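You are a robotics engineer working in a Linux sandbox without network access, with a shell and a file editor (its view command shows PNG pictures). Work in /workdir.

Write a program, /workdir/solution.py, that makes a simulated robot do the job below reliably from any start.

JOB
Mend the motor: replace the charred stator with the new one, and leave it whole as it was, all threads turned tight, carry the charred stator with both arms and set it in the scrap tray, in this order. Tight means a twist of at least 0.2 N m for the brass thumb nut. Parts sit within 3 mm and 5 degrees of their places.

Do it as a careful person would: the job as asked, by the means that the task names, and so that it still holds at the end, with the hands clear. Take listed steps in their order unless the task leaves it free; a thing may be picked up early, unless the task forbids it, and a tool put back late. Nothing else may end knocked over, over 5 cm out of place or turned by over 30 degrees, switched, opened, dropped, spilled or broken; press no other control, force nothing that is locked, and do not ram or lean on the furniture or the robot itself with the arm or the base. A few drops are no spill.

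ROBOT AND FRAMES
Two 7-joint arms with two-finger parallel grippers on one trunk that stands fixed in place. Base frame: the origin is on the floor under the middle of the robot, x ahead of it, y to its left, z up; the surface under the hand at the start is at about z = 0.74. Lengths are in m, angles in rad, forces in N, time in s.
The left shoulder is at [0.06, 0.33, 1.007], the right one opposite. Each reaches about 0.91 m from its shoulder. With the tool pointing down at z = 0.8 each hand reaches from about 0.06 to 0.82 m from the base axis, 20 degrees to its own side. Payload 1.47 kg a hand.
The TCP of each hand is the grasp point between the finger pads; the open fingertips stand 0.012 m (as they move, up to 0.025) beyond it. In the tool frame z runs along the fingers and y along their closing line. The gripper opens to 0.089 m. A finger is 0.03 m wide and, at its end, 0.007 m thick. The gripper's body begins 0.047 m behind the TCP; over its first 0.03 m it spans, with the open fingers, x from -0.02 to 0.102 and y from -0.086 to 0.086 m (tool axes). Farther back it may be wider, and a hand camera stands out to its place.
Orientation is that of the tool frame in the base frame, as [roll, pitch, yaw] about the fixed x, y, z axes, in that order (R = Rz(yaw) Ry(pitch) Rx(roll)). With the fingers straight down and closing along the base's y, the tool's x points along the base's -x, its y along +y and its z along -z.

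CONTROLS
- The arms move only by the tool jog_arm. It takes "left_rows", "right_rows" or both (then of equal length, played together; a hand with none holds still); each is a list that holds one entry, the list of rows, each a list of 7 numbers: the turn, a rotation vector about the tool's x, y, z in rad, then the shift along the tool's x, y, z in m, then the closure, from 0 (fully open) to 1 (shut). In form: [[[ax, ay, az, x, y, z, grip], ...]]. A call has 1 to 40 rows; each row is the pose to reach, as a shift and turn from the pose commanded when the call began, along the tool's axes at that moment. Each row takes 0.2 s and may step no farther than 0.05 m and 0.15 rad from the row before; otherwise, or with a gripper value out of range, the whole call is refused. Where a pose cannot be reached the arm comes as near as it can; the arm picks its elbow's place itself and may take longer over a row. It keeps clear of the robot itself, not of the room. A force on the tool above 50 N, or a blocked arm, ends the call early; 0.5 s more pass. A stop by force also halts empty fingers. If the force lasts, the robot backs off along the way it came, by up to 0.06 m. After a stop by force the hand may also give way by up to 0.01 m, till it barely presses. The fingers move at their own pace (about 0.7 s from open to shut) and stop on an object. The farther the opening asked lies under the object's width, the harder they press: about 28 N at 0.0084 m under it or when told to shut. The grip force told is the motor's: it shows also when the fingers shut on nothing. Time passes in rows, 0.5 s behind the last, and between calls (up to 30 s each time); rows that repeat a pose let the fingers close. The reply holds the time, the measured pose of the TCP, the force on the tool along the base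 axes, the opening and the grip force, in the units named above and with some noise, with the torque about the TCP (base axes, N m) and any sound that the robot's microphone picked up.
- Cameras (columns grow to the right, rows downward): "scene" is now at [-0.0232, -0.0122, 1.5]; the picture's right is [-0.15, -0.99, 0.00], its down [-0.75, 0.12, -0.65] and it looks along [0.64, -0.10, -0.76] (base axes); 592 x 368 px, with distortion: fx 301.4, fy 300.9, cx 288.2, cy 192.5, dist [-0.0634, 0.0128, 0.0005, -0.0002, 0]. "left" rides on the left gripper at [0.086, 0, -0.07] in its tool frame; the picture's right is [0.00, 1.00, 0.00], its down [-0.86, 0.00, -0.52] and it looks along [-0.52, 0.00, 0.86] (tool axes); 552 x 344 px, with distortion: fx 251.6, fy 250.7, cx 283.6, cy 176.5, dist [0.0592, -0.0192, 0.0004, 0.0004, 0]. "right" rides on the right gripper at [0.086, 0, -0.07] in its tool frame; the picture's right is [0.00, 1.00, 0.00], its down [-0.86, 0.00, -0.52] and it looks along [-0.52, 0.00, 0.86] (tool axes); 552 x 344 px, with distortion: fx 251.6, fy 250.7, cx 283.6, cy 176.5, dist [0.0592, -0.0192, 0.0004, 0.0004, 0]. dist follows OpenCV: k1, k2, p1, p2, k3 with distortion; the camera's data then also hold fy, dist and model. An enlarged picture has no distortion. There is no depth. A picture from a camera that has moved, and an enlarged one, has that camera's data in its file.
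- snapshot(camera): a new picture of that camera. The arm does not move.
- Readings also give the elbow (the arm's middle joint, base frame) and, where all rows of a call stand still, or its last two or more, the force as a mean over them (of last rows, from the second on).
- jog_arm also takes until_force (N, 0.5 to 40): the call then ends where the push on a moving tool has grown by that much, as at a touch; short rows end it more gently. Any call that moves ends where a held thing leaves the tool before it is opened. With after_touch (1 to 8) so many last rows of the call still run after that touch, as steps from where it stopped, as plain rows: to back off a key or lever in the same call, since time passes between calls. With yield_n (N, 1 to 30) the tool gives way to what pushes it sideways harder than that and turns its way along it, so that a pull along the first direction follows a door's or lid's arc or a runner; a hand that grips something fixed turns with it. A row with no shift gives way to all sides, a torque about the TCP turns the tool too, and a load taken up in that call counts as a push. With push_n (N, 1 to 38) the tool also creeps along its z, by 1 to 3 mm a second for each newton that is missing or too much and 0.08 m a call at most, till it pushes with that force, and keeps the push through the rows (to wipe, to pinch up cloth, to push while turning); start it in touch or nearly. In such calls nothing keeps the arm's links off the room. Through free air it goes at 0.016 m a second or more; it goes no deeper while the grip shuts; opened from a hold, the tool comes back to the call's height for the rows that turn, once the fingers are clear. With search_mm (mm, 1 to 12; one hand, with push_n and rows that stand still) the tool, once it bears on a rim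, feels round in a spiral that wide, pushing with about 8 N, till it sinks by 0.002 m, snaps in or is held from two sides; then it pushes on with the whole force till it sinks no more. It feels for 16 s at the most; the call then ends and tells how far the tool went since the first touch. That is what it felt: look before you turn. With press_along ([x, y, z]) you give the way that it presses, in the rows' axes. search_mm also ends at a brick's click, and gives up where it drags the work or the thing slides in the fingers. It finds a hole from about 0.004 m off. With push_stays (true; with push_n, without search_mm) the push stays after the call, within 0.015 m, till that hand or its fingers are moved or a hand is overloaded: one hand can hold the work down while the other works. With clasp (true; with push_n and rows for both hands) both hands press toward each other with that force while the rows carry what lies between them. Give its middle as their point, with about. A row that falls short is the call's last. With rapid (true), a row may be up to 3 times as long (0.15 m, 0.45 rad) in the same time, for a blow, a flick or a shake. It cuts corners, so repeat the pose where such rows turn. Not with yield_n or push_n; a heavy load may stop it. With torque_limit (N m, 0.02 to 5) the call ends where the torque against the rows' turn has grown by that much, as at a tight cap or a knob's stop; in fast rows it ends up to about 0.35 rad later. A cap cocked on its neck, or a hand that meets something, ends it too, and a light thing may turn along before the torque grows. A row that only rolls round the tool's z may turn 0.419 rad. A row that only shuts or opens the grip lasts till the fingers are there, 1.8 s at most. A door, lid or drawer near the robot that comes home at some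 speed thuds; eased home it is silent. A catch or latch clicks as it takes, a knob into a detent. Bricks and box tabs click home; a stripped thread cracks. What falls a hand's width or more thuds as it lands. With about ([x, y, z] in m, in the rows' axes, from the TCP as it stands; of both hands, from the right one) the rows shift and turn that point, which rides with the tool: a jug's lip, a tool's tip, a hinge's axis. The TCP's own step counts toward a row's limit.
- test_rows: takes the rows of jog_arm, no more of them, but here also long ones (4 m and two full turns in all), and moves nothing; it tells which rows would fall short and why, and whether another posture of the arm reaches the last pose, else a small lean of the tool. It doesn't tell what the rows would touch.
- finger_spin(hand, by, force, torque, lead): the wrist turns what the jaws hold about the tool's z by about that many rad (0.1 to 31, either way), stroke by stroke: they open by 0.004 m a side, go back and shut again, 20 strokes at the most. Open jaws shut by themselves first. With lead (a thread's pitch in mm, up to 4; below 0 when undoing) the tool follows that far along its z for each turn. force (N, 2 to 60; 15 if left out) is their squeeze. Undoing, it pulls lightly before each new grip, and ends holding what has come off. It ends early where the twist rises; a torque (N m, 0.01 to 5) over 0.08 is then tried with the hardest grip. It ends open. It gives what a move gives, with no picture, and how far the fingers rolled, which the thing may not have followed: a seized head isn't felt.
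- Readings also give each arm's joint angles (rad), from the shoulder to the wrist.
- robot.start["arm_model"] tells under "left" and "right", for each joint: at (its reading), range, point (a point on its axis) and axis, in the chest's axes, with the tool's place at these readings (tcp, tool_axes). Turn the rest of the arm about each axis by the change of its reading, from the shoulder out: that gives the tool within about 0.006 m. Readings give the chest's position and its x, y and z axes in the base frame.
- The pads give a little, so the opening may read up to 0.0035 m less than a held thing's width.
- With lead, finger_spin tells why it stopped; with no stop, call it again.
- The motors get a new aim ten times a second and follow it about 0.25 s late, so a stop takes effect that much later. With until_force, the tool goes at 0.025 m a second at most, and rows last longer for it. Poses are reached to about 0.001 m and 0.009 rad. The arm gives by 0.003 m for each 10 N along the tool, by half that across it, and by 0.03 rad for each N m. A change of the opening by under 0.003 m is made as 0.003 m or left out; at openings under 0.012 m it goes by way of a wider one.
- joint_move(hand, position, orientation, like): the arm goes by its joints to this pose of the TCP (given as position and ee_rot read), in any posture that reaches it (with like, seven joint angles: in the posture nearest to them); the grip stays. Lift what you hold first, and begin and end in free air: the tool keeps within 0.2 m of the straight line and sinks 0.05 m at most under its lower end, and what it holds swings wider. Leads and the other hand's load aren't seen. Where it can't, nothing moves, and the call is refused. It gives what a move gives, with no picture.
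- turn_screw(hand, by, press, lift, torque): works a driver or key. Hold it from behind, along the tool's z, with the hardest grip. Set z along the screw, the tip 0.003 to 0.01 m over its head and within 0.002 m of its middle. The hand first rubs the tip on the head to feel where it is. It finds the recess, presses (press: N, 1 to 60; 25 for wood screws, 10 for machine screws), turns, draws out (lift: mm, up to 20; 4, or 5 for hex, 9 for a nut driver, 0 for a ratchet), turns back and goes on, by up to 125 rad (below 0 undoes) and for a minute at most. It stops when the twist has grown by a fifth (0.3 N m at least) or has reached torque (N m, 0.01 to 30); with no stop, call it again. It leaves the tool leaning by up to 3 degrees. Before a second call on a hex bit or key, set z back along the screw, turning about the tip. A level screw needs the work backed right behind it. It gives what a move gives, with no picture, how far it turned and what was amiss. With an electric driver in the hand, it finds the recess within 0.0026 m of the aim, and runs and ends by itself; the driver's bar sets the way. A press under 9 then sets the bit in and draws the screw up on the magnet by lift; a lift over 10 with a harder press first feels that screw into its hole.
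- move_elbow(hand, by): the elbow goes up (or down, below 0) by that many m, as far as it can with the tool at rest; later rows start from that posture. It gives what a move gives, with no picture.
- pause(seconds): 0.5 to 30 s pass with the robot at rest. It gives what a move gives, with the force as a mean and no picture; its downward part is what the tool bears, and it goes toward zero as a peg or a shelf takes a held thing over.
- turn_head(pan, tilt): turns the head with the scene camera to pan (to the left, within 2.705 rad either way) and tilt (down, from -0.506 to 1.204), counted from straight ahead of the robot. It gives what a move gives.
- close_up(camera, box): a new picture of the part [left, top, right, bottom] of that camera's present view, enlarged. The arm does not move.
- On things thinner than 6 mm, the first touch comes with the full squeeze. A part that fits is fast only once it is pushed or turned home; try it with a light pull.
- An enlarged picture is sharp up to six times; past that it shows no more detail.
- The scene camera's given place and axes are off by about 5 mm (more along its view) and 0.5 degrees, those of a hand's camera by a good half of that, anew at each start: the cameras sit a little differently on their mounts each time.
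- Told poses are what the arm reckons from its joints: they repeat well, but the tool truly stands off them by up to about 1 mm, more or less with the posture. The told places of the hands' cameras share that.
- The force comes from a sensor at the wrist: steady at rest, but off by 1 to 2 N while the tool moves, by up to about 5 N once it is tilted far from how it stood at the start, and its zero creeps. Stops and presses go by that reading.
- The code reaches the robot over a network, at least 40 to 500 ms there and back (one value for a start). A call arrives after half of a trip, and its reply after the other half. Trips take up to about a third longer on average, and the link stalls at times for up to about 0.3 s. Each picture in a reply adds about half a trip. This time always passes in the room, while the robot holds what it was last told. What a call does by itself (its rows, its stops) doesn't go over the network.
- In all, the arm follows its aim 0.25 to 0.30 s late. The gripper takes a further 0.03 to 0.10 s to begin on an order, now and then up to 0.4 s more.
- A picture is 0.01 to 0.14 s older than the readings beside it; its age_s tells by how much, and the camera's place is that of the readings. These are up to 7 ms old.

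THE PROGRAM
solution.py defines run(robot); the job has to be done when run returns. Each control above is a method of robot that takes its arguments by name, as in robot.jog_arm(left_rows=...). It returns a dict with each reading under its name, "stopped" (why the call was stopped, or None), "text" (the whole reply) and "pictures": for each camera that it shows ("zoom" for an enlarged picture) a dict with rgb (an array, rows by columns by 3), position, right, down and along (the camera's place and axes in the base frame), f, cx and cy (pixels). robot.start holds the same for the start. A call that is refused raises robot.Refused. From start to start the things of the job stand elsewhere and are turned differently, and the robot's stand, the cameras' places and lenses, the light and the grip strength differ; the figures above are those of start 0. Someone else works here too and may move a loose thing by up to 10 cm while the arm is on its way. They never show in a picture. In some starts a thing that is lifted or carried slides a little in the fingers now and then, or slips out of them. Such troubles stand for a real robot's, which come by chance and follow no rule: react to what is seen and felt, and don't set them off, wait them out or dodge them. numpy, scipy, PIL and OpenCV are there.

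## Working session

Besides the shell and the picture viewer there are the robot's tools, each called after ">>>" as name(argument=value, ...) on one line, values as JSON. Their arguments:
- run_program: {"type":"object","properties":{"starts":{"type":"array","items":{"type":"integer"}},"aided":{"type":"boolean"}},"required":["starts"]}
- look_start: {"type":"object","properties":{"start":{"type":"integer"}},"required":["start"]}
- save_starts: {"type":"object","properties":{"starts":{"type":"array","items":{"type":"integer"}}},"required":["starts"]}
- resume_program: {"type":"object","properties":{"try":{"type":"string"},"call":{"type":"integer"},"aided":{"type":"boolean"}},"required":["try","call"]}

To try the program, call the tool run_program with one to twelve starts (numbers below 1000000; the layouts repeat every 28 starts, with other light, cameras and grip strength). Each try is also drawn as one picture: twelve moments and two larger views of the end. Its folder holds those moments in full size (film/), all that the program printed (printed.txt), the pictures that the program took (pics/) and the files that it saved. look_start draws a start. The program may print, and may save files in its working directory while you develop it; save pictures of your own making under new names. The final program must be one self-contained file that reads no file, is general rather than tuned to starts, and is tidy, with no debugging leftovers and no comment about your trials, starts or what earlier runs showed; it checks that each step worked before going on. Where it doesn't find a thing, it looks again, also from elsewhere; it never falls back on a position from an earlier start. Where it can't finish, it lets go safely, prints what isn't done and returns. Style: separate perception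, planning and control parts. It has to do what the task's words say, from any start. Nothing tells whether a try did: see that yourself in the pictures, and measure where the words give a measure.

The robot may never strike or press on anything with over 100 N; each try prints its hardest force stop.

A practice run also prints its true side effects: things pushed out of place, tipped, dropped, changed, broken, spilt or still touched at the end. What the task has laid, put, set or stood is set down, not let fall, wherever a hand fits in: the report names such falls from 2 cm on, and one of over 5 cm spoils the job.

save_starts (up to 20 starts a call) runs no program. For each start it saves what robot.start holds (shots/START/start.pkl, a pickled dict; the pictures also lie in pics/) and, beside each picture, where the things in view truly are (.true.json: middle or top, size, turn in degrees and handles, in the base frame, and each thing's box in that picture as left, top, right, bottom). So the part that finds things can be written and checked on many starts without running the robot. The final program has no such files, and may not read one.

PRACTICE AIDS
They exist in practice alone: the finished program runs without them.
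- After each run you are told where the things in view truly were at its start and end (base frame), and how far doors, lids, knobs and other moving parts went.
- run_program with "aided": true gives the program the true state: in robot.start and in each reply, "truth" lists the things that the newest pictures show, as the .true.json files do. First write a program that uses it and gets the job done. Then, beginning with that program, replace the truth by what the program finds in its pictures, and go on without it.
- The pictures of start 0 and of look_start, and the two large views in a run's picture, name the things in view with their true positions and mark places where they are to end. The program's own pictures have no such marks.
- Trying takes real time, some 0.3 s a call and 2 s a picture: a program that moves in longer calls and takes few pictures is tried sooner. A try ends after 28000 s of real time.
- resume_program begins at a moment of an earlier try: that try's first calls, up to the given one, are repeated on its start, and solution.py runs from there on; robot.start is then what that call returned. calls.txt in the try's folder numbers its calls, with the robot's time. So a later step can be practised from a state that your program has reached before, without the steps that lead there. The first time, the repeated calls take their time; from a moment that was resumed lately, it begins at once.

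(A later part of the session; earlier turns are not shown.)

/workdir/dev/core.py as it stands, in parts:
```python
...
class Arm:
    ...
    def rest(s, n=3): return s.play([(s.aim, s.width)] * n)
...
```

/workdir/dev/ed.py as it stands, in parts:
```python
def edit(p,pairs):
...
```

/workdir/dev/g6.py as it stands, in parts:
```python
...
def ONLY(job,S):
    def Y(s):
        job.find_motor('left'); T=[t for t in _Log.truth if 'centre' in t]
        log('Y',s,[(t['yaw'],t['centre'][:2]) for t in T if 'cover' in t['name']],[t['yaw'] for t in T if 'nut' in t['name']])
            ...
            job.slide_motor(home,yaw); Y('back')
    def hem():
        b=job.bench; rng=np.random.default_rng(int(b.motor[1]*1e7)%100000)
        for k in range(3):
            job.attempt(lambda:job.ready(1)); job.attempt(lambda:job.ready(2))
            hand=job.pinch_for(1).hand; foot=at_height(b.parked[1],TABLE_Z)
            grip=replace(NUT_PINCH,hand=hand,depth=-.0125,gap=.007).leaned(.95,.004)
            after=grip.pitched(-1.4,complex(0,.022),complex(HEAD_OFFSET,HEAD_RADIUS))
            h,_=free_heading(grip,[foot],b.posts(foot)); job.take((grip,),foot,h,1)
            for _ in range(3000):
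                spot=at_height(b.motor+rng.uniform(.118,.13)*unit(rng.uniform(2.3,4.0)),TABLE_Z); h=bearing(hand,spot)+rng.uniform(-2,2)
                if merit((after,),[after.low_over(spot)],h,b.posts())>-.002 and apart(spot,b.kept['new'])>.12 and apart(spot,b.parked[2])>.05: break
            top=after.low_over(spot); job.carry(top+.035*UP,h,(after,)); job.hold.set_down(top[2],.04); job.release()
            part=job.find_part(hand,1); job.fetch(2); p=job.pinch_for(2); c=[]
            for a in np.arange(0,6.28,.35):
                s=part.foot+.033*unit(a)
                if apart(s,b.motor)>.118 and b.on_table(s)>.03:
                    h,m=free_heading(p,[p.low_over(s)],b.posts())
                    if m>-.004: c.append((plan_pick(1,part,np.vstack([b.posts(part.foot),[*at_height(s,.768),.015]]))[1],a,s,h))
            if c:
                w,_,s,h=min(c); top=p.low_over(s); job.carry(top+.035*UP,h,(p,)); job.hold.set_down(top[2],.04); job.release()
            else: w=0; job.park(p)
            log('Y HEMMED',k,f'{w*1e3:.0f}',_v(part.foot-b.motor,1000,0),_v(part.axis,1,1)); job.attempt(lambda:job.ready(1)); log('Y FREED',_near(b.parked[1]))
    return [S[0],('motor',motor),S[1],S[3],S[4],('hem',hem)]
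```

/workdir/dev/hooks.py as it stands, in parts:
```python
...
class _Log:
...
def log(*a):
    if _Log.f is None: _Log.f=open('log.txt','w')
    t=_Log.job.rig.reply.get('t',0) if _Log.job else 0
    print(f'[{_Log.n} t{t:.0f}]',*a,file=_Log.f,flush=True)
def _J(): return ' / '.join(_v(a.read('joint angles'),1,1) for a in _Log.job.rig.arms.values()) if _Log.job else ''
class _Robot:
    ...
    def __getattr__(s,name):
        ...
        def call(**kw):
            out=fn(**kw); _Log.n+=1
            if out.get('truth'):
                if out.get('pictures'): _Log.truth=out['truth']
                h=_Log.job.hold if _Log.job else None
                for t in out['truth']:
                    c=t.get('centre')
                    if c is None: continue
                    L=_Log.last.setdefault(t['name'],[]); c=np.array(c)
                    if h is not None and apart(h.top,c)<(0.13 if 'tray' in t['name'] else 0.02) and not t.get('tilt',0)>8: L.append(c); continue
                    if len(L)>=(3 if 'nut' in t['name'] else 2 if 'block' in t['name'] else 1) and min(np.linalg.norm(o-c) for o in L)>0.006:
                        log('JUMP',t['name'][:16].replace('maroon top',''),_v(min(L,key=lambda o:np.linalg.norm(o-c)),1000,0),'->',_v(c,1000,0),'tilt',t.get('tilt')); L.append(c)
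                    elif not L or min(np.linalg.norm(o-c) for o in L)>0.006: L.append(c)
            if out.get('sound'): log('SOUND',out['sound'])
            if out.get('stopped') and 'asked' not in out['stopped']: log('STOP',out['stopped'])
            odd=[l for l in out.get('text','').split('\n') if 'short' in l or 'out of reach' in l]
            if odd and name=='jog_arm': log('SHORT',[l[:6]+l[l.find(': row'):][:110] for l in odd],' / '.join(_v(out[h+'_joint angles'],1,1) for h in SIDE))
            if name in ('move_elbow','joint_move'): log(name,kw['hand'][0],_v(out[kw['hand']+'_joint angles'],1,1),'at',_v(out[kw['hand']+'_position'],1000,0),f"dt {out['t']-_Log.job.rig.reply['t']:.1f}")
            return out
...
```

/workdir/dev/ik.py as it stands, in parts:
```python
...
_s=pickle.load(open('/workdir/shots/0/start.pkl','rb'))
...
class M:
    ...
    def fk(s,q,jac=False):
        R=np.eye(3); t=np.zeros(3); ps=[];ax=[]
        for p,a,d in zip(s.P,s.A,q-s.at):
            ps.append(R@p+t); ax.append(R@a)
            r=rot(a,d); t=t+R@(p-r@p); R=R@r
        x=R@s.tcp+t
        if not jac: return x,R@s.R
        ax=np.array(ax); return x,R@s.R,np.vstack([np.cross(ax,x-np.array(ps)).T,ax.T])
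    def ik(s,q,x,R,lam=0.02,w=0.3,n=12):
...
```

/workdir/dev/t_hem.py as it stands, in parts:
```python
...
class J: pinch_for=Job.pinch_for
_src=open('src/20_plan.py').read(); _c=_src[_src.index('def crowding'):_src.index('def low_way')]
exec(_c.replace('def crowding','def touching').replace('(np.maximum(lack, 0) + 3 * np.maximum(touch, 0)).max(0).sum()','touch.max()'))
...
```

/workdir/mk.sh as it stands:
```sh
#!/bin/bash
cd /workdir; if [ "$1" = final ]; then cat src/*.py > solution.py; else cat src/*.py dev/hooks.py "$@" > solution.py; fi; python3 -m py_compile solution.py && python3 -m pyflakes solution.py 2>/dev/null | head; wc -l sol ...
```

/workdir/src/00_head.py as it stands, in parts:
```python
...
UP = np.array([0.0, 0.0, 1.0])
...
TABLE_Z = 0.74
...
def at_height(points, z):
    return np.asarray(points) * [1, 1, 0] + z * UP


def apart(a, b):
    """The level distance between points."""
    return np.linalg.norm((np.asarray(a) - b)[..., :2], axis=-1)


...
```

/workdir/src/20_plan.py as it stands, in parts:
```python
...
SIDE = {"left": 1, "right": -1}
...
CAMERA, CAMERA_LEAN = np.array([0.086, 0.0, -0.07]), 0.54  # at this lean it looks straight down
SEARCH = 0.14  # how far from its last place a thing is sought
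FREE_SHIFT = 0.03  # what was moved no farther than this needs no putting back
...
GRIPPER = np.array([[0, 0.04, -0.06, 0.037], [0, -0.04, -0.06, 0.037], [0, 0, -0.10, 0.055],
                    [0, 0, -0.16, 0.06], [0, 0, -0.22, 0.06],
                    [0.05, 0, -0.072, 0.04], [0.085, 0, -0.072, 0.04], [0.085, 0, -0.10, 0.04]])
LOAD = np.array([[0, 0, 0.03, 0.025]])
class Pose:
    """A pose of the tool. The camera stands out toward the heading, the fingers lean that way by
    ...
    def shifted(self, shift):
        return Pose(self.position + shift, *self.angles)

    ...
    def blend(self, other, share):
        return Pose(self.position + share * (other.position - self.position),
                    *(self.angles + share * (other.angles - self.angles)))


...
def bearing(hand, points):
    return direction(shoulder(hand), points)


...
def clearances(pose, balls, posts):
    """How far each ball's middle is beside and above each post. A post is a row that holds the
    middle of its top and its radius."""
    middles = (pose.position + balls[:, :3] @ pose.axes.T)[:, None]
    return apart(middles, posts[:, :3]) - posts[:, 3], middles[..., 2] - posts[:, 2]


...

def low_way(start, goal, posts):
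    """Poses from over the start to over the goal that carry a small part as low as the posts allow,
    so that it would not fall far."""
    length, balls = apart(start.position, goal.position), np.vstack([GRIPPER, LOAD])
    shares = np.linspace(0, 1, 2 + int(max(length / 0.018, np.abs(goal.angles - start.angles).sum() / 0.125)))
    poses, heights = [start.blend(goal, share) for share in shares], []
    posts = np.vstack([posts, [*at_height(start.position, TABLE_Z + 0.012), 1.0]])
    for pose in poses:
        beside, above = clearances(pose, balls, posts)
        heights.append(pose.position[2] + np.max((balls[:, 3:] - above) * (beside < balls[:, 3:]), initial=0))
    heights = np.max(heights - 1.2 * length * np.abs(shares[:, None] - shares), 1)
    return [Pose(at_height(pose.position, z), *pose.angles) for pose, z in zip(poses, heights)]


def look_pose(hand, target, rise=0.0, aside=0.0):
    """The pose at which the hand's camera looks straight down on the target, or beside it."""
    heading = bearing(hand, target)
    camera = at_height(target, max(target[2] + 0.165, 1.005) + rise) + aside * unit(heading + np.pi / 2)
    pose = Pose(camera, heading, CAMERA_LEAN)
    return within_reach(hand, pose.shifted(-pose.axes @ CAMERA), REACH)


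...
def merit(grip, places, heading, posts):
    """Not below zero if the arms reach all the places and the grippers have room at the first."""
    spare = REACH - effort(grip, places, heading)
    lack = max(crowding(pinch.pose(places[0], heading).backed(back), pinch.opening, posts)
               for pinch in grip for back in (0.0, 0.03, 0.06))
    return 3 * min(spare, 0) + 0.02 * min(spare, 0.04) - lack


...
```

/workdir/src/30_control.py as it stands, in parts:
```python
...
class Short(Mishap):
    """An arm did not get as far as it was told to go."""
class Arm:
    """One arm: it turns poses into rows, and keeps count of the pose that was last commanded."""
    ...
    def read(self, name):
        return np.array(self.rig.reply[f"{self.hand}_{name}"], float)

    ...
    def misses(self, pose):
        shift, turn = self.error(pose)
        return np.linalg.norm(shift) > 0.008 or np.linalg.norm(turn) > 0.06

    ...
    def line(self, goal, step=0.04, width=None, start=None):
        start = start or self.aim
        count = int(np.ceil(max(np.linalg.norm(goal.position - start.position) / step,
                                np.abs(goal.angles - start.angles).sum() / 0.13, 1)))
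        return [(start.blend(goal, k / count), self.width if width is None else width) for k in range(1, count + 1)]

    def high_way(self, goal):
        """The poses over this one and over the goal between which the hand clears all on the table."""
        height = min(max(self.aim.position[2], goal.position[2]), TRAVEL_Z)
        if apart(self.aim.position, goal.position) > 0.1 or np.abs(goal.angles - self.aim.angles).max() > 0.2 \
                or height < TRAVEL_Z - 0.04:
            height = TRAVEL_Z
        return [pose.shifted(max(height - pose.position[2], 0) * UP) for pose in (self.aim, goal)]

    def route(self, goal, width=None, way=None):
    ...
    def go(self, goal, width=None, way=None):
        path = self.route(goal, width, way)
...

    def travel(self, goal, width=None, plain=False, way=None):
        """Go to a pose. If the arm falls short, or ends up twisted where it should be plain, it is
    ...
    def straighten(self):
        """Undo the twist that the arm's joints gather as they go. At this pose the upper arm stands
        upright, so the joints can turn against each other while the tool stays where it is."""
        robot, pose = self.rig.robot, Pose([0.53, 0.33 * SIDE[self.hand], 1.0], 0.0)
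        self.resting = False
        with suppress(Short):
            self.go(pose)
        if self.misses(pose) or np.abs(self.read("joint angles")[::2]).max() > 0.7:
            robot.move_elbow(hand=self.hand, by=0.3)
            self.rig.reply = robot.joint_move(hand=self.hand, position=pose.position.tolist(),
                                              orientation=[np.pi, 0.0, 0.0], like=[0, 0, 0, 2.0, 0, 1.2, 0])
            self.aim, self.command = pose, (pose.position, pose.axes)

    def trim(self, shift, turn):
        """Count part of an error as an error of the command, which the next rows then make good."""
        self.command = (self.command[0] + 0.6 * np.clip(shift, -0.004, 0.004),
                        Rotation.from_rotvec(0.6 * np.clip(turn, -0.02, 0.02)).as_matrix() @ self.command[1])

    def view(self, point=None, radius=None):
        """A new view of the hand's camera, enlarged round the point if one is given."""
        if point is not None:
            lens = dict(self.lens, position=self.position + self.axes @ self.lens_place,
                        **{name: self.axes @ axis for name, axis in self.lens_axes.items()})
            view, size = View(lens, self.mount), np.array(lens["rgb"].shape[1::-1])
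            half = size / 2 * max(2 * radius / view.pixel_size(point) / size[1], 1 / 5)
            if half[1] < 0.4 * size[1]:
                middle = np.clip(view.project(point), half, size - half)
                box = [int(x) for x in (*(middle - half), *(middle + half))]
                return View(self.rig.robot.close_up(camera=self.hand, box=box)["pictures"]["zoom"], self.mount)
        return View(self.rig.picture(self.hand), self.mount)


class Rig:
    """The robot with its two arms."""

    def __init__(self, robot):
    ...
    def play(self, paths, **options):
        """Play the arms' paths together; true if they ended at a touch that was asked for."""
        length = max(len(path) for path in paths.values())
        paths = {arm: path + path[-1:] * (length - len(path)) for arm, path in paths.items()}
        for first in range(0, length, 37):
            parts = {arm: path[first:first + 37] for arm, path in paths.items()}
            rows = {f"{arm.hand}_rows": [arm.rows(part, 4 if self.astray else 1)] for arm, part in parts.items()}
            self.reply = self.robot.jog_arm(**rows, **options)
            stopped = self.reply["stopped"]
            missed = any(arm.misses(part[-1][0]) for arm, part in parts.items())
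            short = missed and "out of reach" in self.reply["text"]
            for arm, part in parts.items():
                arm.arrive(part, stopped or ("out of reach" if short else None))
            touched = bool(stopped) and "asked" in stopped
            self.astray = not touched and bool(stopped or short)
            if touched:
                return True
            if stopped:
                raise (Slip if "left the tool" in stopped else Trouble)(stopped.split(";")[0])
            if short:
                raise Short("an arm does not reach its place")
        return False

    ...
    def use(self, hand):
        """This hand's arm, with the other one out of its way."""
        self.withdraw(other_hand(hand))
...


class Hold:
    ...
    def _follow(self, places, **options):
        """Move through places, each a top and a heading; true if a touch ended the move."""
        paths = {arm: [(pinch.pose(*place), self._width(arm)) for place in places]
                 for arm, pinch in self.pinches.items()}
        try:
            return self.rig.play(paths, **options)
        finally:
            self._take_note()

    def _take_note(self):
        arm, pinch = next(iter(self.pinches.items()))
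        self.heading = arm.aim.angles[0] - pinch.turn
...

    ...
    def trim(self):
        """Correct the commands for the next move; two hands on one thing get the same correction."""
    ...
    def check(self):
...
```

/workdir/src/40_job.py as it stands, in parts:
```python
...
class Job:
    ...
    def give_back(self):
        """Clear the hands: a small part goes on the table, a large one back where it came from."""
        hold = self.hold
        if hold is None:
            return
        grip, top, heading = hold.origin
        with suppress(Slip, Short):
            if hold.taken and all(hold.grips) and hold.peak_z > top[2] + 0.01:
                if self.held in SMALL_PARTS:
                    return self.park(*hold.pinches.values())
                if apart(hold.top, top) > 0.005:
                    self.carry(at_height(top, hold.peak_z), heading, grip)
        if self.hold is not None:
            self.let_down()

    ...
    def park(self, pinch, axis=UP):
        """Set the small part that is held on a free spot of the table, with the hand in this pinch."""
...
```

```bash
cd /workdir && cat > /tmp/e.py <<'E'
import sys; sys.path.insert(0,'dev')
from ed import edit
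edit('src/20_plan.py',[
('''SEARCH = 0.14 ''','''FAR_LEAN = 0.68  # leaning outward by more than this, the tool points beyond the forearm's line
PLAIN_POSTURE, HIGH_POSTURE = np.array([0, 0, 0, 2.0, 0, 1.2, 0]), np.array([0, 0, 0, 1.6, 0, 1.2, 0])
SEARCH = 0.14 '''),
(('def low_way(start','def look_pose'),'''def key_poses(start, goal):
    """Poses from start to goal between which the tool goes straight. The wrist could flip over if it
    swung round while it leans far, so it leans less for the swing."""
    if max(start.angles[1], goal.angles[1]) < FAR_LEAN or abs(goal.angles[0] - start.angles[0]) < 0.2:
        return [start, goal]
    eased = [Pose(pose.position, *np.minimum(pose.angles, [np.inf, 0.35, np.inf])) for pose in (start, goal)]
    return [start, *eased, goal]


def low_way(start, goal, posts):
    """Poses from over the start to over the goal that carry a small part as low as the posts allow,
    so that it would not fall far."""
    keys, poses, heights, balls = key_poses(start, goal), [], [], np.vstack([GRIPPER, LOAD])
    for first, last in zip(keys, keys[1:]):
        steps = max(apart(first.position, last.position) / 0.018, np.abs(last.angles - first.angles).sum() / 0.125)
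        poses += [first.blend(last, share) for share in np.linspace(0, 1, 2 + int(steps))]
    posts = np.vstack([posts, [*at_height(start.position, TABLE_Z + 0.012), 1.0]])
    for pose in poses:
        beside, above = clearances(pose, balls, posts)
        heights.append(pose.position[2] + np.max((balls[:, 3:] - above) * (beside < balls[:, 3:]), initial=0))
    gone = apart([pose.position for pose in poses], start.position)
    heights = np.max(heights - 1.2 * np.abs(gone[:, None] - gone), 1)
    return [Pose(at_height(pose.position, z), *pose.angles) for pose, z in zip(poses, heights)]


def unwinding(joints):
    """Postures that lead from these joint angles to plain ones, with the hand high over the table."""
    high = np.where([0, 1, 0, 1, 0, 0, 0], HIGH_POSTURE, joints)
    return [posture for start, end in ((joints, high), (high, HIGH_POSTURE))
            for posture in np.linspace(start, end, 2 + int(np.abs(end - start).max() / 0.7))[1:]]


def tool_place(model, joints):
    """The tool's position and axes at these joint angles, in the chest's axes."""
    position, axes = np.array(model["tcp"]), np.array(model["tool_axes"]).T
    for point, axis, angle in list(zip(model["point"], model["axis"], joints - model["at"]))[::-1]:
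        turn = Rotation.from_rotvec(angle * np.array(axis)).as_matrix()
        position, axes = point + turn @ (position - point), turn @ axes
    return position, axes


'''),
('''    """Not below zero if the arms reach all the places and the grippers have room at the first."""
''','''    """Not below zero if the arms reach all the places, the grippers have room at the first and no
    wrist has to lean far in line with its arm."""
'''),
('''    return 3 * min(spare, 0) + 0.02 * min(spare, 0.04) - lack
''','''    in_line = sum(max(0.8 - abs(heading - bearing(pinch.hand, places[0])), 0)
                  for pinch in grip if pinch.lean > FAR_LEAN)
    return 3 * min(spare, 0) + 0.02 * min(spare, 0.04) - lack - 0.01 * in_line
'''),
])
edit('src/30_control.py',[
('''        """The poses over this one and over the goal between which the hand clears all on the table."""
''','''        """Poses from over this one to over the goal between which the hand clears all on the table."""
'''),
('''        return [pose.shifted(max(height - pose.position[2], 0) * UP) for pose in (self.aim, goal)]
''','''        return key_poses(*(pose.shifted(max(height - pose.position[2], 0) * UP) for pose in (self.aim, goal)))
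'''),
(('''        robot, pose = self.rig.robot, Pose([0.53''','''    def trim(self, shift, turn)'''),'''        robot, pose = self.rig.robot, Pose([0.53, 0.33 * SIDE[self.hand], 1.0], 0.0)
        self.resting = True
        with suppress(Short, robot.Refused):
            self.go(pose)
        if self.misses(pose) or np.abs(self.read("joint angles")[::2]).max() > 0.7:
            self.rig.reply = robot.move_elbow(hand=self.hand, by=0.3)
            if self.misses(pose) or not self._hop(pose.position, pose.axes, PLAIN_POSTURE):
                self._unwind()
                if not self._hop(pose.position, pose.axes, PLAIN_POSTURE):
                    raise Short("an arm cannot be straightened")
            self.aim, self.command = pose, (pose.position, pose.axes)
        self.resting = False

    def _unwind(self):
        """Bring the arm by its joints out of a posture that it cannot leave with the tool at rest."""
        start = self.rig.robot.start
        chest = np.array(start["chest axes"]).T
        for posture in unwinding(self.read("joint angles")):
            position, axes = tool_place(start["arm_model"][self.hand], posture)
            self._hop(start["chest position"] + chest @ position, chest @ axes, posture)

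    def _hop(self, position, axes, posture):
        """Go by the joints to this place, in the posture nearest to the given one; false if refused."""
        robot = self.rig.robot
        try:
            self.rig.reply = robot.joint_move(hand=self.hand, position=position.tolist(), like=posture.tolist(),
                                              orientation=Rotation.from_matrix(axes).as_euler("xyz").tolist())
        except robot.Refused:
            return False
        return True

'''),
('''            finally:
                self._take_note()
        self.check()
''','''            finally:
                self.pinches[arm] = replace(pinch, lean=arm.aim.angles[1])
                self._take_note()
        self.check()
'''),
])
edit('src/40_job.py',[("return self.park(*hold.pinches.values())","return self.park(*grip)")])
E
python3 /tmp/e.py && python3 - <<'E'
import sys; sys.path.insert(0,'dev')
exec(open('dev/lib.py').read())
from ik import M,_s
np.set_printoptions(precision=2,suppress=True)
for h,q in (('right',[.4,.6,-.7,1.2,-2.8,-1.4,2.9]),('right',[.8,1.3,-1.1,.4,-2.6,-1.5,1.3]),('left',[-2.2,-1.4,1.9,.5,-1.9,-1.6,1.8]),('right',[-2.9,-.6,2.6,1.2,-2.9,-1.4,3.0]),('left',[-2.4,-1.4,2,.5,-1.8,-1.5,1.9])):
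    q=np.array(q); m=M(h); print(h,m.fk(q)[0],[tool_place(_s['arm_model'][h],p)[0]+[0,0,1.007] for p in unwinding(q)])
print(np.abs(tool_place(_s['arm_model'][h],q)[1]-m.fk(q)[1]).max())
E
```

```text
right [ 0.54 -0.34  1.01] [array([ 0.43, -0.35,  1.13]), array([ 0.58, -0.26,  1.22]), array([ 0.68, -0.28,  1.34]), array([ 0.71, -0.38,  1.38]), array([ 0.69, -0.42,  1.28]), array([ 0.61, -0.33,  1.16])]
right [ 0.59 -0.08  0.9 ] [array([ 0.55, -0.21,  1.1 ]), array([ 0.42, -0.3 ,  1.15]), array([ 0.6 , -0.23,  1.28]), array([ 0.7 , -0.32,  1.39]), array([ 0.7 , -0.41,  1.31]), array([ 0.61, -0.33,  1.16])]
left [ 0.47 -0.07  0.82] [array([ 0.51, -0.02,  1.04]), array([0.49, 0.09, 1.2 ]), array([0.43, 0.2 , 1.29]), array([0.56, 0.19, 1.38]), array([0.66, 0.27, 1.44]), array([0.71, 0.37, 1.4 ]), array([0.69, 0.4 , 1.28]), array([0.61, 0.33, 1.16])]
right [ 0.53 -0.37  1.  ] [array([ 0.42, -0.38,  1.12]), array([ 0.58, -0.28,  1.2 ]), array([ 0.68, -0.28,  1.33]), array([ 0.71, -0.38,  1.37]), array([ 0.69, -0.42,  1.28]), array([ 0.61, -0.33,  1.16])]
left [ 0.53 -0.03  0.81] [array([0.58, 0.03, 1.04]), array([0.55, 0.13, 1.21]), array([0.47, 0.24, 1.31]), array([0.61, 0.26, 1.42]), array([0.7 , 0.37, 1.43]), array([0.7 , 0.42, 1.31]), array([0.61, 0.33, 1.16])]
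0.00010415805820554458
```

```bash
cd /workdir && cat > /tmp/e.py <<'E'
import sys; sys.path.insert(0,'dev')
from ed import edit
edit('src/30_control.py',[
('''        self.resting = True
        with suppress(Short, robot.Refused):
            self.go(pose)''','''        self.resting = False
        with suppress(Short):
            self.go(pose)'''),
('''            self.aim, self.command = pose, (pose.position, pose.axes)
        self.resting = False
''','''            self.aim, self.command = pose, (pose.position, pose.axes)
'''),
('''        except robot.Refused:
            return False
        return True
''','''        except robot.Refused:
            return False
        self.command = position, axes
        return True
'''),
('''            self.reply = self.robot.jog_arm(**rows, **options)
''','''            try:
                self.reply = self.robot.jog_arm(**rows, **options)
            except self.robot.Refused as refusal:
                raise Short(f"a move was refused ({refusal})") from refusal
'''),
])
edit('dev/hooks.py',[('''            out=fn(**kw); _Log.n+=1
''','''            try: out=fn(**kw)
            except s.Refused as e: log('REFUSED',name,str(e)[:90]); raise
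            _Log.n+=1
''')])
edit('dev/g6.py',[(("    def Y(s):","    def hem():"),''),("('motor',motor),","")])
E
python3 /tmp/e.py && cat >> dev/g6.py <<'E'
_ONLY=ONLY
def ONLY(job,S):
    def flip():
        # twist the free wrist on purpose, then see that it comes back
        global FAR_LEAN
        for hand,d in (('right',1.6),('left',-1.6)):
            arm=job.rig.use(hand); p=np.array([.55,.1*SIDE[hand],.93]); b=bearing(hand,p); arm.travel(Pose(p,b,.5))
            FAR_LEAN=9
            with suppress(Short):
                for q in (Pose(p-.03*UP,b,1.0),Pose(p-.03*UP,b+d,.9),Pose(p-.03*UP,b+d,-.45)): job.rig.play({arm:arm.line(q,.03)})
            FAR_LEAN=.68; log('Y FLIPPED',_J()); arm.straighten(); log('Y STRAIGHT',_J())
    L=_ONLY(job,S); return [L[0],('flip',flip)]+L[1:]
E
./mk.sh dev/g6.py
```

```text
2349 solution.py
```

>>> run_program(starts=[13,10,12,2,6,8], aided=true)

```text
start 13: the program ran to its end; ended at 1027 s after 465 calls; force stops 0; side effects: none; picture: runs/038_start13/film.png
truly, at the start (base frame, m): new stator middle [0.618, -0.384, 0.814], turned -85.0 degrees; maroon top cover middle [0.655, -0.13, 0.811], turned -90.0 degrees; brass thumb nut middle [0.743, -0.13, 0.811], turned -90.0 degrees; brass thumb nut middle [0.611, -0.054, 0.811], turned -90.0 degrees; brass thumb nut middle [0.611, -0.206, 0.811], turned -90.0 degrees; charred stator middle [0.655, -0.13, 0.805], turned -90.0 degrees; scrap top [0.713, 0.22, 0.744], turned -80.0 degrees; round stator block middle [0.618, -0.384, 0.755], turned -85.0 degrees; maroon motor housing middle [0.655, -0.13, 0.775], turned -90.0 degrees; round stator block middle [0.615, -0.56, 0.755], turned -76.0 degrees
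truly, at the end (base frame, m): new stator middle [0.618, -0.384, 0.814], turned -85.0 degrees; maroon top cover middle [0.655, -0.13, 0.811], turned -90.0 degrees; brass thumb nut middle [0.743, -0.13, 0.811], turned -90.0 degrees; brass thumb nut middle [0.575, -0.012, 0.754], turned -179.0 degrees; brass thumb nut middle [0.539, -0.045, 0.754], turned 86.0 degrees; charred stator middle [0.655, -0.13, 0.805], turned -90.0 degrees; scrap top [0.713, 0.22, 0.744], turned -80.0 degrees; maroon motor housing middle [0.655, -0.13, 0.775], turned -90.0 degrees; scrap tray middle [0.713, 0.22, 0.757], turned -80.0 degrees; motor leaflet middle [0.879, -0.23, 0.873], turned -90.0 degrees
The motor is mended and the charred stator is in the scrap tray.

start 10: the program ran to its end; ended at 899 s after 465 calls; force stops 0; side effects: none; picture: runs/038_start10/film.png
truly, at the start (base frame, m): new stator middle [0.707, -0.435, 0.814], turned -106.0 degrees; maroon top cover middle [0.705, -0.18, 0.811], turned -90.0 degrees; brass thumb nut middle [0.793, -0.18, 0.811], turned -90.0 degrees; brass thumb nut middle [0.661, -0.104, 0.811], turned -90.0 degrees; brass thumb nut middle [0.661, -0.256, 0.811], turned -90.0 degrees; charred stator middle [0.705, -0.18, 0.805], turned -90.0 degrees; scrap top [0.792, 0.249, 0.744], turned -63.0 degrees; maroon motor housing middle [0.705, -0.18, 0.775], turned -90.0 degrees
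truly, at the end (base frame, m): new stator middle [0.707, -0.435, 0.814], turned -106.0 degrees; maroon top cover middle [0.704, -0.18, 0.811], turned -90.0 degrees; brass thumb nut middle [0.792, -0.18, 0.811], turned -90.0 degrees; brass thumb nut middle [0.629, -0.052, 0.754], turned -49.0 degrees; brass thumb nut middle [0.594, -0.099, 0.754], turned -82.0 degrees; charred stator middle [0.704, -0.18, 0.805], turned -90.0 degrees; scrap top [0.703, 0.203, 0.744], turned -63.0 degrees; maroon motor housing middle [0.704, -0.18, 0.775], turned -90.0 degrees; scrap tray middle [0.703, 0.203, 0.757], turned -63.0 degrees; drying oven timer dial middle [0.572, 0.609, 1.066], turned to 0.0 degrees (shut 0.0, open 270.0); round stator block middle [0.707, -0.435, 0.755], turned -106.0 degrees; motor leaflet middle [0.921, -0.324, 0.873], turned -90.0 degrees
truly, parts that move: drying oven timer dial turns from 0 (shut) to 270 (open) degrees: 0 at the start, 0 to 0 on the way, 0 at the end
The motor is mended and the charred stator is in the scrap tray.

start 12: the program ran to its end; ended at 2005 s after 900 calls; force stops 0; side effects: none; picture: runs/038_start12/film.png
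truly, at the start (base frame, m): new stator middle [0.548, -0.226, 0.814], turned -65.0 degrees; maroon top cover middle [0.605, 0.02, 0.811], turned -90.0 degrees; brass thumb nut middle [0.692, 0.02, 0.811], turned -90.0 degrees; brass thumb nut middle [0.561, 0.096, 0.811], turned -90.0 degrees; brass thumb nut middle [0.561, -0.056, 0.811], turned -90.0 degrees; charred stator middle [0.605, 0.02, 0.805], turned -90.0 degrees; scrap top [0.611, 0.408, 0.744], turned -117.0 degrees; round stator block middle [0.548, -0.226, 0.755], turned -65.0 degrees; maroon motor housing middle [0.605, 0.02, 0.775], turned -90.0 degrees; scrap tray middle [0.611, 0.408, 0.757], turned -117.0 degrees
truly, at the end (base frame, m): new stator middle [0.548, -0.226, 0.814], turned -65.0 degrees; maroon top cover middle [0.605, 0.02, 0.811], turned -90.0 degrees; brass thumb nut middle [0.692, 0.02, 0.811], turned -90.0 degrees; brass thumb nut middle [0.482, -0.045, 0.754], turned -114.0 degrees; brass thumb nut middle [0.511, -0.099, 0.754], turned 68.0 degrees; charred stator middle [0.605, 0.02, 0.805], turned -90.0 degrees; maroon motor housing middle [0.605, 0.02, 0.775], turned -90.0 degrees; motor leaflet middle [0.825, -0.083, 0.873], turned -89.0 degrees; scrap tray middle [0.588, 0.363, 0.757], turned -117.0 degrees
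Trying again, as something is in the fingers' way.
Trying again, as stopped in row 7 (left hand): the held thing left the tool.
Trying again, as the fingers have not got hold of it.
Trying again, as the fingers have not got hold of it.
The motor is mended and the charred stator is in the scrap tray.

start 2: the program ran to its end; ended at 973 s after 487 calls; force stops 0; side effects: none; picture: runs/038_start2/film.png
truly, at the start (base frame, m): new stator middle [0.577, -0.348, 0.814], turned -60.0 degrees; maroon top cover middle [0.655, -0.13, 0.811], turned -90.0 degrees; brass thumb nut middle [0.743, -0.13, 0.811], turned -90.0 degrees; brass thumb nut middle [0.611, -0.054, 0.811], turned -90.0 degrees; brass thumb nut middle [0.611, -0.206, 0.811], turned -90.0 degrees; charred stator middle [0.655, -0.13, 0.805], turned -90.0 degrees; scrap top [0.738, 0.144, 0.744], turned -95.0 degrees; round stator block middle [0.577, -0.348, 0.755], turned -60.0 degrees; maroon motor housing middle [0.655, -0.13, 0.775], turned -90.0 degrees
truly, at the end (base frame, m): new stator middle [0.577, -0.348, 0.814], turned -60.0 degrees; maroon top cover middle [0.655, -0.13, 0.811], turned -90.0 degrees; brass thumb nut middle [0.742, -0.13, 0.811], turned -90.0 degrees; brass thumb nut middle [0.542, -0.207, 0.754], turned -10.0 degrees; brass thumb nut middle [0.55, -0.019, 0.754], turned -72.0 degrees; charred stator middle [0.655, -0.13, 0.805], turned -90.0 degrees; scrap top [0.738, 0.144, 0.744], turned -95.0 degrees; maroon motor housing middle [0.655, -0.13, 0.775], turned -90.0 degrees; motor leaflet middle [0.87, -0.226, 0.873], turned -89.0 degrees; scrap tray middle [0.738, 0.144, 0.757], turned -95.0 degrees
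The motor is mended and the charred stator is in the scrap tray.

start 6: the program ran to its end; ended at 1012 s after 507 calls; force stops 0; side effects: none; picture: runs/038_start6/film.png
truly, at the start (base frame, m): new stator middle [0.514, -0.34, 0.814], turned -72.0 degrees; maroon top cover middle [0.605, -0.13, 0.811], turned -90.0 degrees; brass thumb nut middle [0.693, -0.13, 0.811], turned -90.0 degrees; brass thumb nut middle [0.561, -0.054, 0.811], turned -90.0 degrees; brass thumb nut middle [0.561, -0.206, 0.811], turned -90.0 degrees; charred stator middle [0.605, -0.13, 0.805], turned -90.0 degrees; scrap top [0.64, 0.237, 0.744], turned -71.0 degrees; scrap tray middle [0.64, 0.237, 0.757], turned -71.0 degrees; maroon motor housing middle [0.605, -0.13, 0.775], turned -90.0 degrees
truly, at the end (base frame, m): new stator middle [0.514, -0.34, 0.814], turned -72.0 degrees; maroon top cover middle [0.604, -0.13, 0.811], turned -90.0 degrees; brass thumb nut middle [0.691, -0.131, 0.811], turned -90.0 degrees; brass thumb nut middle [0.486, -0.063, 0.754], turned 63.0 degrees; brass thumb nut middle [0.525, -0.022, 0.754], turned -148.0 degrees; charred stator middle [0.604, -0.13, 0.805], turned -90.0 degrees; scrap top [0.64, 0.237, 0.744], turned -71.0 degrees; maroon motor housing middle [0.604, -0.13, 0.775], turned -90.0 degrees; round stator block middle [0.514, -0.34, 0.755], turned -72.0 degrees; scrap tray middle [0.64, 0.237, 0.757], turned -71.0 degrees; motor leaflet middle [0.829, -0.23, 0.873], turned -90.0 degrees
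The motor is mended and the charred stator is in the scrap tray.

start 8: the program ran to its end; ended at 3536 s after 1553 calls; force stops 0; side effects: none; picture: runs/038_start8/film.png
truly, at the start (base frame, m): new stator middle [0.604, -0.247, 0.814], turned -104.0 degrees; maroon top cover middle [0.655, -0.03, 0.811], turned -90.0 degrees; brass thumb nut middle [0.743, -0.03, 0.811], turned -90.0 degrees; brass thumb nut middle [0.611, 0.046, 0.811], turned -90.0 degrees; brass thumb nut middle [0.611, -0.106, 0.811], turned -90.0 degrees; charred stator middle [0.655, -0.03, 0.805], turned -90.0 degrees; scrap top [0.68, 0.403, 0.744], turned -91.0 degrees; round stator block middle [0.604, -0.247, 0.755], turned -104.0 degrees; maroon motor housing middle [0.655, -0.03, 0.775], turned -90.0 degrees; scrap tray middle [0.68, 0.403, 0.757], turned -91.0 degrees
truly, at the end (base frame, m): new stator middle [0.604, -0.247, 0.814], turned -104.0 degrees; maroon top cover middle [0.655, -0.03, 0.811], turned -90.0 degrees; brass thumb nut middle [0.742, -0.03, 0.811], turned -90.0 degrees; brass thumb nut middle [0.512, -0.032, 0.754], turned -1.0 degrees; brass thumb nut middle [0.541, -0.113, 0.754], turned -56.0 degrees; charred stator middle [0.655, -0.03, 0.805], turned -90.0 degrees; scrap top [0.676, 0.282, 0.744], turned -91.0 degrees; maroon motor housing middle [0.655, -0.03, 0.775], turned -90.0 degrees; motor leaflet middle [0.879, -0.13, 0.873], turned -90.0 degrees; scrap tray middle [0.676, 0.282, 0.757], turned -91.0 degrees
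Trying again, as the fingers have not got hold of it.
Trying again, as stopped in row 15 (left hand): the held thing left the tool.
Trying again, as stopped in row 9 (right hand): the held thing left the tool.
Trying again, as stopped in row 5 (left hand): the held thing left the tool.
Trying again, as stopped in row 1 (left hand): the held thing left the tool.
Trying again, as stopped in row 16 (left hand): the held thing left the tool.
Trying again, as stopped in row 6 (left hand): the held thing left the tool.
Trying again, as stopped in row 17 (left hand): the held thing left the tool.
The motor is mended and the charred stator is in the scrap tray.
```

```bash
cd /workdir; for d in runs/038_start*; do echo "== $d: freed $(grep -c 'Y FREED' $d/log.txt) refused $(grep -c REFUSED $d/log.txt) short $(grep -c SHORT $d/log.txt) sound $(grep -c SOUND $d/log.txt)"; grep -E 'Y FLIPPED|Y STRAIGHT' $d/log.txt | cut -c1-110 | head -4;  grep -E 'REFUSED|SHORT|SOUND' $d/log.txt | cut -c1-120 | tail -4; done 2>&1 | head -70
```

```text
== runs/038_start10: freed 3 refused 0 short 0 sound 0
[62 t104] Y FLIPPED -0.2 -0.9 -0.0 2.6 -0.0 1.5 -0.4 / -0.4 0.8 1.3 1.8 -1.2 1.6 -0.8
[65 t113] Y STRAIGHT -0.2 -0.9 -0.0 2.6 -0.0 1.5 -0.4 / -0.5 -0.0 0.4 2.0 0.0 1.2 -0.0
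[71 t131] Y FLIPPED -0.4 0.8 1.3 1.8 -1.1 1.5 -0.8 / -0.5 -0.9 0.1 2.6 0.1 1.5 -0.4
[74 t140] Y STRAIGHT -0.2 -0.0 0.2 2.0 0.0 1.2 -0.0 / -0.5 -0.9 0.1 2.6 0.1 1.5 -0.4
== runs/038_start12: freed 4 refused 0 short 0 sound 0
[62 t111] Y FLIPPED 0.1 -1.0 -0.2 2.6 -0.2 1.5 0.1 / -0.4 0.8 1.3 1.8 -1.2 1.6 -0.8
[65 t121] Y STRAIGHT 0.1 -1.0 -0.2 2.6 -0.2 1.5 0.1 / -0.3 -0.0 0.3 2.0 0.0 1.2 -0.0
[71 t139] Y FLIPPED -0.4 0.8 1.3 1.8 -1.1 1.5 -0.8 / -0.3 -0.9 0.0 2.6 0.0 1.5 -0.3
[74 t148] Y STRAIGHT -0.5 -0.0 0.5 2.0 0.0 1.2 -0.0 / -0.3 -0.9 0.0 2.6 0.0 1.5 -0.3
== runs/038_start13: freed 3 refused 0 short 0 sound 0
[62 t118] Y FLIPPED -0.0 -1.0 -0.2 2.6 -0.1 1.5 -0.3 / -0.4 0.8 1.3 1.8 -1.2 1.5 -0.8
[65 t128] Y STRAIGHT -0.0 -1.0 -0.2 2.6 -0.1 1.5 -0.3 / -0.4 -0.0 0.4 2.0 0.0 1.2 -0.0
[71 t146] Y FLIPPED -0.4 0.8 1.3 1.8 -1.2 1.6 -0.8 / -0.4 -0.9 0.1 2.6 0.1 1.5 -0.4
[74 t156] Y STRAIGHT -0.4 -0.0 0.4 2.0 0.0 1.2 -0.0 / -0.4 -0.9 0.1 2.6 0.1 1.5 -0.4
== runs/038_start2: freed 3 refused 0 short 1 sound 0
[62 t99] Y FLIPPED -0.3 -0.9 0.0 2.6 0.0 1.5 -0.5 / 0.9 1.1 -0.9 0.8 -2.8 -1.4 1.5
[72 t114] Y STRAIGHT -0.3 -0.9 0.0 2.6 0.0 1.5 -0.5 / 0.4 -0.0 -0.4 2.0 -0.0 1.2 0.0
[78 t132] Y FLIPPED -0.4 0.8 1.3 1.8 -1.2 1.6 -0.8 / 0.2 -1.0 -0.3 2.6 -0.3 1.5 0.0
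[81 t141] Y STRAIGHT -0.4 -0.0 0.3 2.0 0.0 1.2 -0.0 / 0.2 -1.0 -0.3 2.6 -0.3 1.5 0.0
[63 t99] SHORT ['right : row 8 (row 8: joint 5, 6 at its end (1 is at the shoulder); short by 0.005 m and 0.052 rad)'] -
== runs/038_start6: freed 3 refused 0 short 0 sound 0
[62 t101] Y FLIPPED -0.7 -1.0 0.3 2.6 0.2 1.5 -0.7 / -0.4 0.8 1.3 1.8 -1.2 1.6 -0.8
[65 t110] Y STRAIGHT -0.7 -1.0 0.3 2.6 0.2 1.5 -0.7 / -0.4 -0.0 0.4 2.0 0.0 1.2 -0.0
[73 t130] Y FLIPPED -0.4 0.8 1.3 1.8 -1.1 1.6 -0.8 / -0.4 -0.9 0.1 2.6 0.1 1.5 -0.4
[76 t139] Y STRAIGHT -0.4 -0.0 0.4 2.0 0.0 1.2 -0.0 / -0.4 -0.9 0.1 2.6 0.1 1.5 -0.4
== runs/038_start8: freed 7 refused 0 short 1 sound 0
[64 t123] Y FLIPPED -0.3 -0.9 0.0 2.6 0.0 1.5 -0.2 / 0.9 1.1 -0.9 0.8 -2.8 -1.4 1.5
[74 t141] Y STRAIGHT -0.3 -0.9 0.0 2.6 0.0 1.5 -0.2 / 0.4 -0.0 -0.4 2.0 -0.0 1.2 0.0
[80 t160] Y FLIPPED -0.4 0.8 1.3 1.8 -1.2 1.6 -0.8 / 0.2 -1.0 -0.3 2.6 -0.3 1.5 0.1
[83 t170] Y STRAIGHT -0.4 -0.0 0.4 2.0 0.0 1.2 -0.0 / 0.2 -1.0 -0.3 2.6 -0.3 1.5 0.1
[65 t123] SHORT ['right : row 8 (row 8: joint 5, 6 at its end (1 is at the shoulder); short by 0.005 m and 0.052 rad)'] 
```

```bash
cd /workdir && grep -E 'Y HEMMED|Y FREED|RAISED|PICK|STOP|find_part' runs/038_start8/log.txt | sed -e 's/ top .*//' -e 's/~brass thu//' -e "s/(.*held thing left.*/ left/" | grep -v STOP | cut -c1-130 | tail -75
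```

```text
[916 t2058] find_part 1 foot 513.5 -15.8 740.0 axis 0.00 0.00 1.00  d -1.5 0.2 z0.754 yaw -132.0 tilt 0
[916 t2058] Y FREED  d -1.5 0.2 z0.754 yaw -132.0 tilt 0
[920 t2063] find_part 1 foot 513.5 -15.8 740.0 axis 0.00 0.00 1.00  d -1.5 0.2 z0.754 yaw -132.0 tilt 0
[926 t2078] find_part 2 foot 542.4 -111.8 740.0 axis 0.00 0.00 1.00  d -1.6 -0.8 z0.754 yaw -142.0 tilt 0
[949 t2140] find_part 1 foot 526.2 -57.9 740.0 axis -0.90 -0.44 0.00  d -1.8 0.1 z0.752 yaw 118.0 tilt 90
[955 t2154] find_part 2 foot 542.4 -111.7 740.0 axis 0.00 0.00 1.00  d -1.6 -0.7 z0.754 yaw -142.0 tilt 0
[968 t2182] Y HEMMED 1 -9 -128 -28 -125 -0.9 -0.4 0.0
[980 t2210] find_part 1 foot 526.2 -58.3 740.0 axis -0.90 -0.44 0.00  d -1.8 -0.3 z0.752 yaw 118.0 tilt 90
[984 t2216] find_part 2 foot 510.2 -29.5 740.0 axis 0.00 0.00 1.00  d -0.8 0.5 z0.754 yaw -169.0 tilt 0
[984 t2216] PICK 1 left lean 0.35->0.35 ahead 6.4 h -1.11 merit -7.9
[984 t2216] PICK 2 left lean 0.00->0.00 ahead 0.0 h -1.12 merit 0.8
[1001 t2254] find_part 1 foot 526.6 -58.3 740.0 axis -0.90 -0.44 0.00  d -1.4 -0.3 z0.752 yaw 118.0 tilt 90
[1001 t2254] PICK 1 left lean 0.95->-0.45 ahead 1.7 h 0.46 merit 0.8
[1012 t2278] carry RAISED Slip left
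[1018 t2289] find_part 2 foot 552.9 -125.7 740.0 axis 0.00 0.00 1.00  d -1.1 0.3 z0.754 yaw 141.0 tilt 0
[1026 t2302] find_part 1 foot 499.2 -84.6 740.0 axis -0.98 0.20 0.00  d -1.8 0.4 z0.751 yaw -86.0 tilt 71
[1034 t2316] find_part 1 foot 499.2 -84.6 740.0 axis -0.98 0.20 0.00  d -1.8 0.4 z0.751 yaw -86.0 tilt 71
[1034 t2316] PICK 1 left lean -0.45->0.95 ahead 4.0 h -3.34 merit 0.8
[1039 t2333] carry RAISED Slip left
[1045 t2347] find_part 2 foot 552.8 -125.6 740.0 axis 0.00 0.00 1.00  d -1.2 0.4 z0.754 yaw 141.0 tilt 0
[1055 t2360] find_part 1 foot 465.2 -57.3 740.0 axis -0.00 -0.00 -1.00  d -0.8 -0.3 z0.754 yaw 164.0 tilt 180
[1065 t2372] find_part 1 foot 465.0 -57.3 740.0 axis -0.00 -0.00 -1.00  d -1.0 -0.3 z0.754 yaw 164.0 tilt 180
[1065 t2372] PICK 1 left lean 0.95->-0.45 ahead 9.7 h -1.81 merit 0.8
[1085 t2419] find_part 1 foot 520.8 204.4 740.0 axis -0.17 0.99 0.00  d -1.2 0.4 z0.751 yaw -173.0 tilt 71
[1085 t2419] PICK 1 left lean -0.45->0.95 ahead 4.0 h 1.74 merit 0.8
[1106 t2476] find_part 1 foot 523.8 -68.8 740.0 axis 0.00 0.00 1.00  d -1.2 0.2 z0.754 yaw 128.0 tilt 0
[1106 t2476] Y FREED  d -1.2 0.2 z0.754 yaw 128.0 tilt 0
[1110 t2481] find_part 1 foot 523.8 -68.8 740.0 axis 0.00 0.00 1.00  d -1.2 0.2 z0.754 yaw 128.0 tilt 0
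[1116 t2495] find_part 2 foot 552.5 -127.0 740.0 axis 0.00 0.00 1.00  d -1.5 -1.0 z0.754 yaw 141.0 tilt 0
[1129 t2525] carry RAISED Slip left
[1135 t2534] find_part 2 foot 552.9 -125.5 740.0 axis 0.00 0.00 1.00  d -1.1 0.5 z0.754 yaw 141.0 tilt 0
[1143 t2548] find_part 1 foot 553.5 -92.6 740.0 axis -0.74 0.68 0.00  d -1.5 0.4 z0.752 yaw 48.0 tilt 90
[1153 t2566] find_part 1 foot 553.9 -92.6 740.0 axis -0.74 0.68 0.00  d -1.1 0.4 z0.752 yaw 48.0 tilt 90
[1157 t2572] find_part 2 foot 552.8 -125.5 740.0 axis 0.00 0.00 1.00  d -1.2 0.5 z0.754 yaw 141.0 tilt 0
[1157 t2572] PICK 1 left lean 0.00->0.00 ahead 0.0 h -2.31 merit -32.1
[1157 t2572] PICK 2 right lean 0.00->0.00 ahead -7.0 h 1.44 merit 0.8
[1186 t2636] find_part 1 foot 553.9 -92.6 740.0 axis -0.74 0.68 0.00  d -1.1 0.4 z0.752 yaw 48.0 tilt 90
[1186 t2636] PICK 1 left lean 0.00->0.00 ahead 0.0 h -2.61 merit 0.8
[1203 t2678] find_part 1 foot 533.6 -93.4 740.0 axis -0.78 0.63 0.00  d -1.4 0.6 z0.752 yaw 51.0 tilt 90
[1203 t2678] PICK 1 right lean 0.95->-0.45 ahead 1.7 h -0.68 merit 0.8
[1227 t2740] find_part 1 foot 531.1 -92.9 740.0 axis 0.00 0.00 1.00  d -0.9 0.1 z0.754 yaw -123.0 tilt 0
[1235 t2760] find_part 2 foot 544.1 -151.0 740.0 axis 0.00 0.00 1.00  d -1.9 -1.0 z0.754 yaw 166.0 tilt 0
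[1264 t2846] find_part 1 foot 531.2 -26.0 740.0 axis -0.73 -0.69 0.00  d -1.8 -0.0 z0.752 yaw 133.0 tilt 90
[1270 t2860] find_part 2 foot 544.0 -151.1 740.0 axis 0.00 0.00 1.00  d -2.0 -1.1 z0.754 yaw 166.0 tilt 0
[1284 t2893] Y HEMMED 0 -16 -123 4 -125 -0.7 -0.7 0.0
[1294 t2916] find_part 1 foot 531.2 -26.0 740.0 axis -0.73 -0.69 0.00  d -1.8 -0.0 z0.752 yaw 133.0 tilt 90
[1298 t2922] find_part 2 foot 514.5 1.7 740.0 axis 0.00 0.00 1.00  d -1.5 0.7 z0.754 yaw -42.0 tilt 0
[1298 t2922] PICK 1 left lean 0.00->0.00 ahead -7.0 h -3.35 merit -9.2
[1298 t2922] PICK 2 left lean 0.00->0.00 ahead 0.0 h -1.08 merit 0.8
[1316 t2963] find_part 1 foot 531.2 -26.0 740.0 axis -0.73 -0.69 0.00  d -1.8 -0.0 z0.752 yaw 133.0 tilt 90
[1316 t2963] PICK 1 left lean 0.95->-0.45 ahead 1.7 h 0.76 merit -2.3
[1334 t3007] find_part 1 foot 517.4 -52.9 740.0 axis 0.00 0.00 1.00  d -0.6 0.1 z0.754 yaw -52.0 tilt 0
[1334 t3007] Y FREED  d -0.6 0.1 z0.754 yaw -52.0 tilt 0
[1338 t3012] find_part 1 foot 517.4 -53.0 740.0 axis 0.00 0.00 1.00  d -0.6 -0.0 z0.754 yaw -52.0 tilt 0
[1346 t3031] find_part 2 foot 542.0 -111.6 740.0 axis 0.00 0.00 1.00  d -2.0 -0.6 z0.754 yaw -108.0 tilt 0
[1369 t3090] find_part 1 foot 523.8 -51.9 740.0 axis -0.90 -0.44 0.00  d -1.2 0.1 z0.752 yaw 117.0 tilt 90
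[1375 t3104] find_part 2 foot 541.9 -111.5 740.0 axis 0.00 0.00 1.00  d -2.1 -0.5 z0.754 yaw -108.0 tilt 0
[1388 t3135] Y HEMMED 1 -8 -131 -22 -125 -0.9 -0.4 0.0
[1400 t3162] find_part 1 foot 523.8 -51.5 740.0 axis -0.90 -0.44 0.00  d -1.2 0.5 z0.752 yaw 117.0 tilt 90
[1400 t3162] PICK 1 left lean 0.35->0.35 ahead -0.2 h 1.06 merit -3.3
[1425 t3211] find_part 1 foot 559.4 -132.0 740.0 axis -0.85 0.53 0.00  d -1.6 -0.0 z0.752 yaw 59.0 tilt 90
[1425 t3211] PICK 1 right lean 0.95->-0.45 ahead 1.7 h -0.56 merit 0.8
[1445 t3270] find_part 1 foot 556.4 -129.0 740.0 axis 0.00 0.00 1.00  d -0.6 0.0 z0.754 yaw -80.0 tilt 0
[1445 t3270] Y FREED  d -0.6 0.0 z0.754 yaw -80.0 tilt 0
[1449 t3275] find_part 1 foot 556.3 -129.0 740.0 axis 0.00 0.00 1.00  d -0.7 0.0 z0.754 yaw -80.0 tilt 0
[1457 t3296] find_part 2 foot 511.5 -83.7 740.0 axis 0.00 0.00 1.00  d -1.5 -0.7 z0.754 yaw -6.0 tilt 0
[1485 t3381] find_part 1 foot 526.5 -4.8 740.0 axis -0.73 -0.69 0.00  d -1.5 0.2 z0.752 yaw 132.0 tilt 90
[1491 t3396] find_part 2 foot 511.5 -83.8 740.0 axis 0.00 0.00 1.00  d -1.5 -0.8 z0.754 yaw -6.0 tilt 0
[1502 t3421] Y HEMMED 2 -4 -128 25 -125 -0.7 -0.7 0.0
[1512 t3444] find_part 1 foot 526.5 -4.8 740.0 axis -0.73 -0.69 0.00  d -1.5 0.2 z0.752 yaw 132.0 tilt 90
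[1512 t3444] PICK 1 left lean 0.70->0.70 ahead -0.2 h 1.06 merit -2.5
[1535 t3491] find_part 1 foot 544.9 -111.6 740.0 axis -0.99 -0.16 0.00  d -1.1 0.4 z0.752 yaw 100.0 tilt 90
[1535 t3491] PICK 1 left lean 0.95->-0.45 ahead 1.7 h 0.16 merit 0.8
[1553 t3535] find_part 1 foot 539.4 -112.9 740.0 axis 0.00 0.00 1.00  d -1.6 0.1 z0.754 yaw -56.0 tilt 0
[1553 t3535] Y FREED  d -1.6 0.1 z0.754 yaw -56.0 tilt 0
```

```bash
cd /workdir
cp -r src src_ctx8a; ./mk.sh
```

```text
2312 solution.py
```

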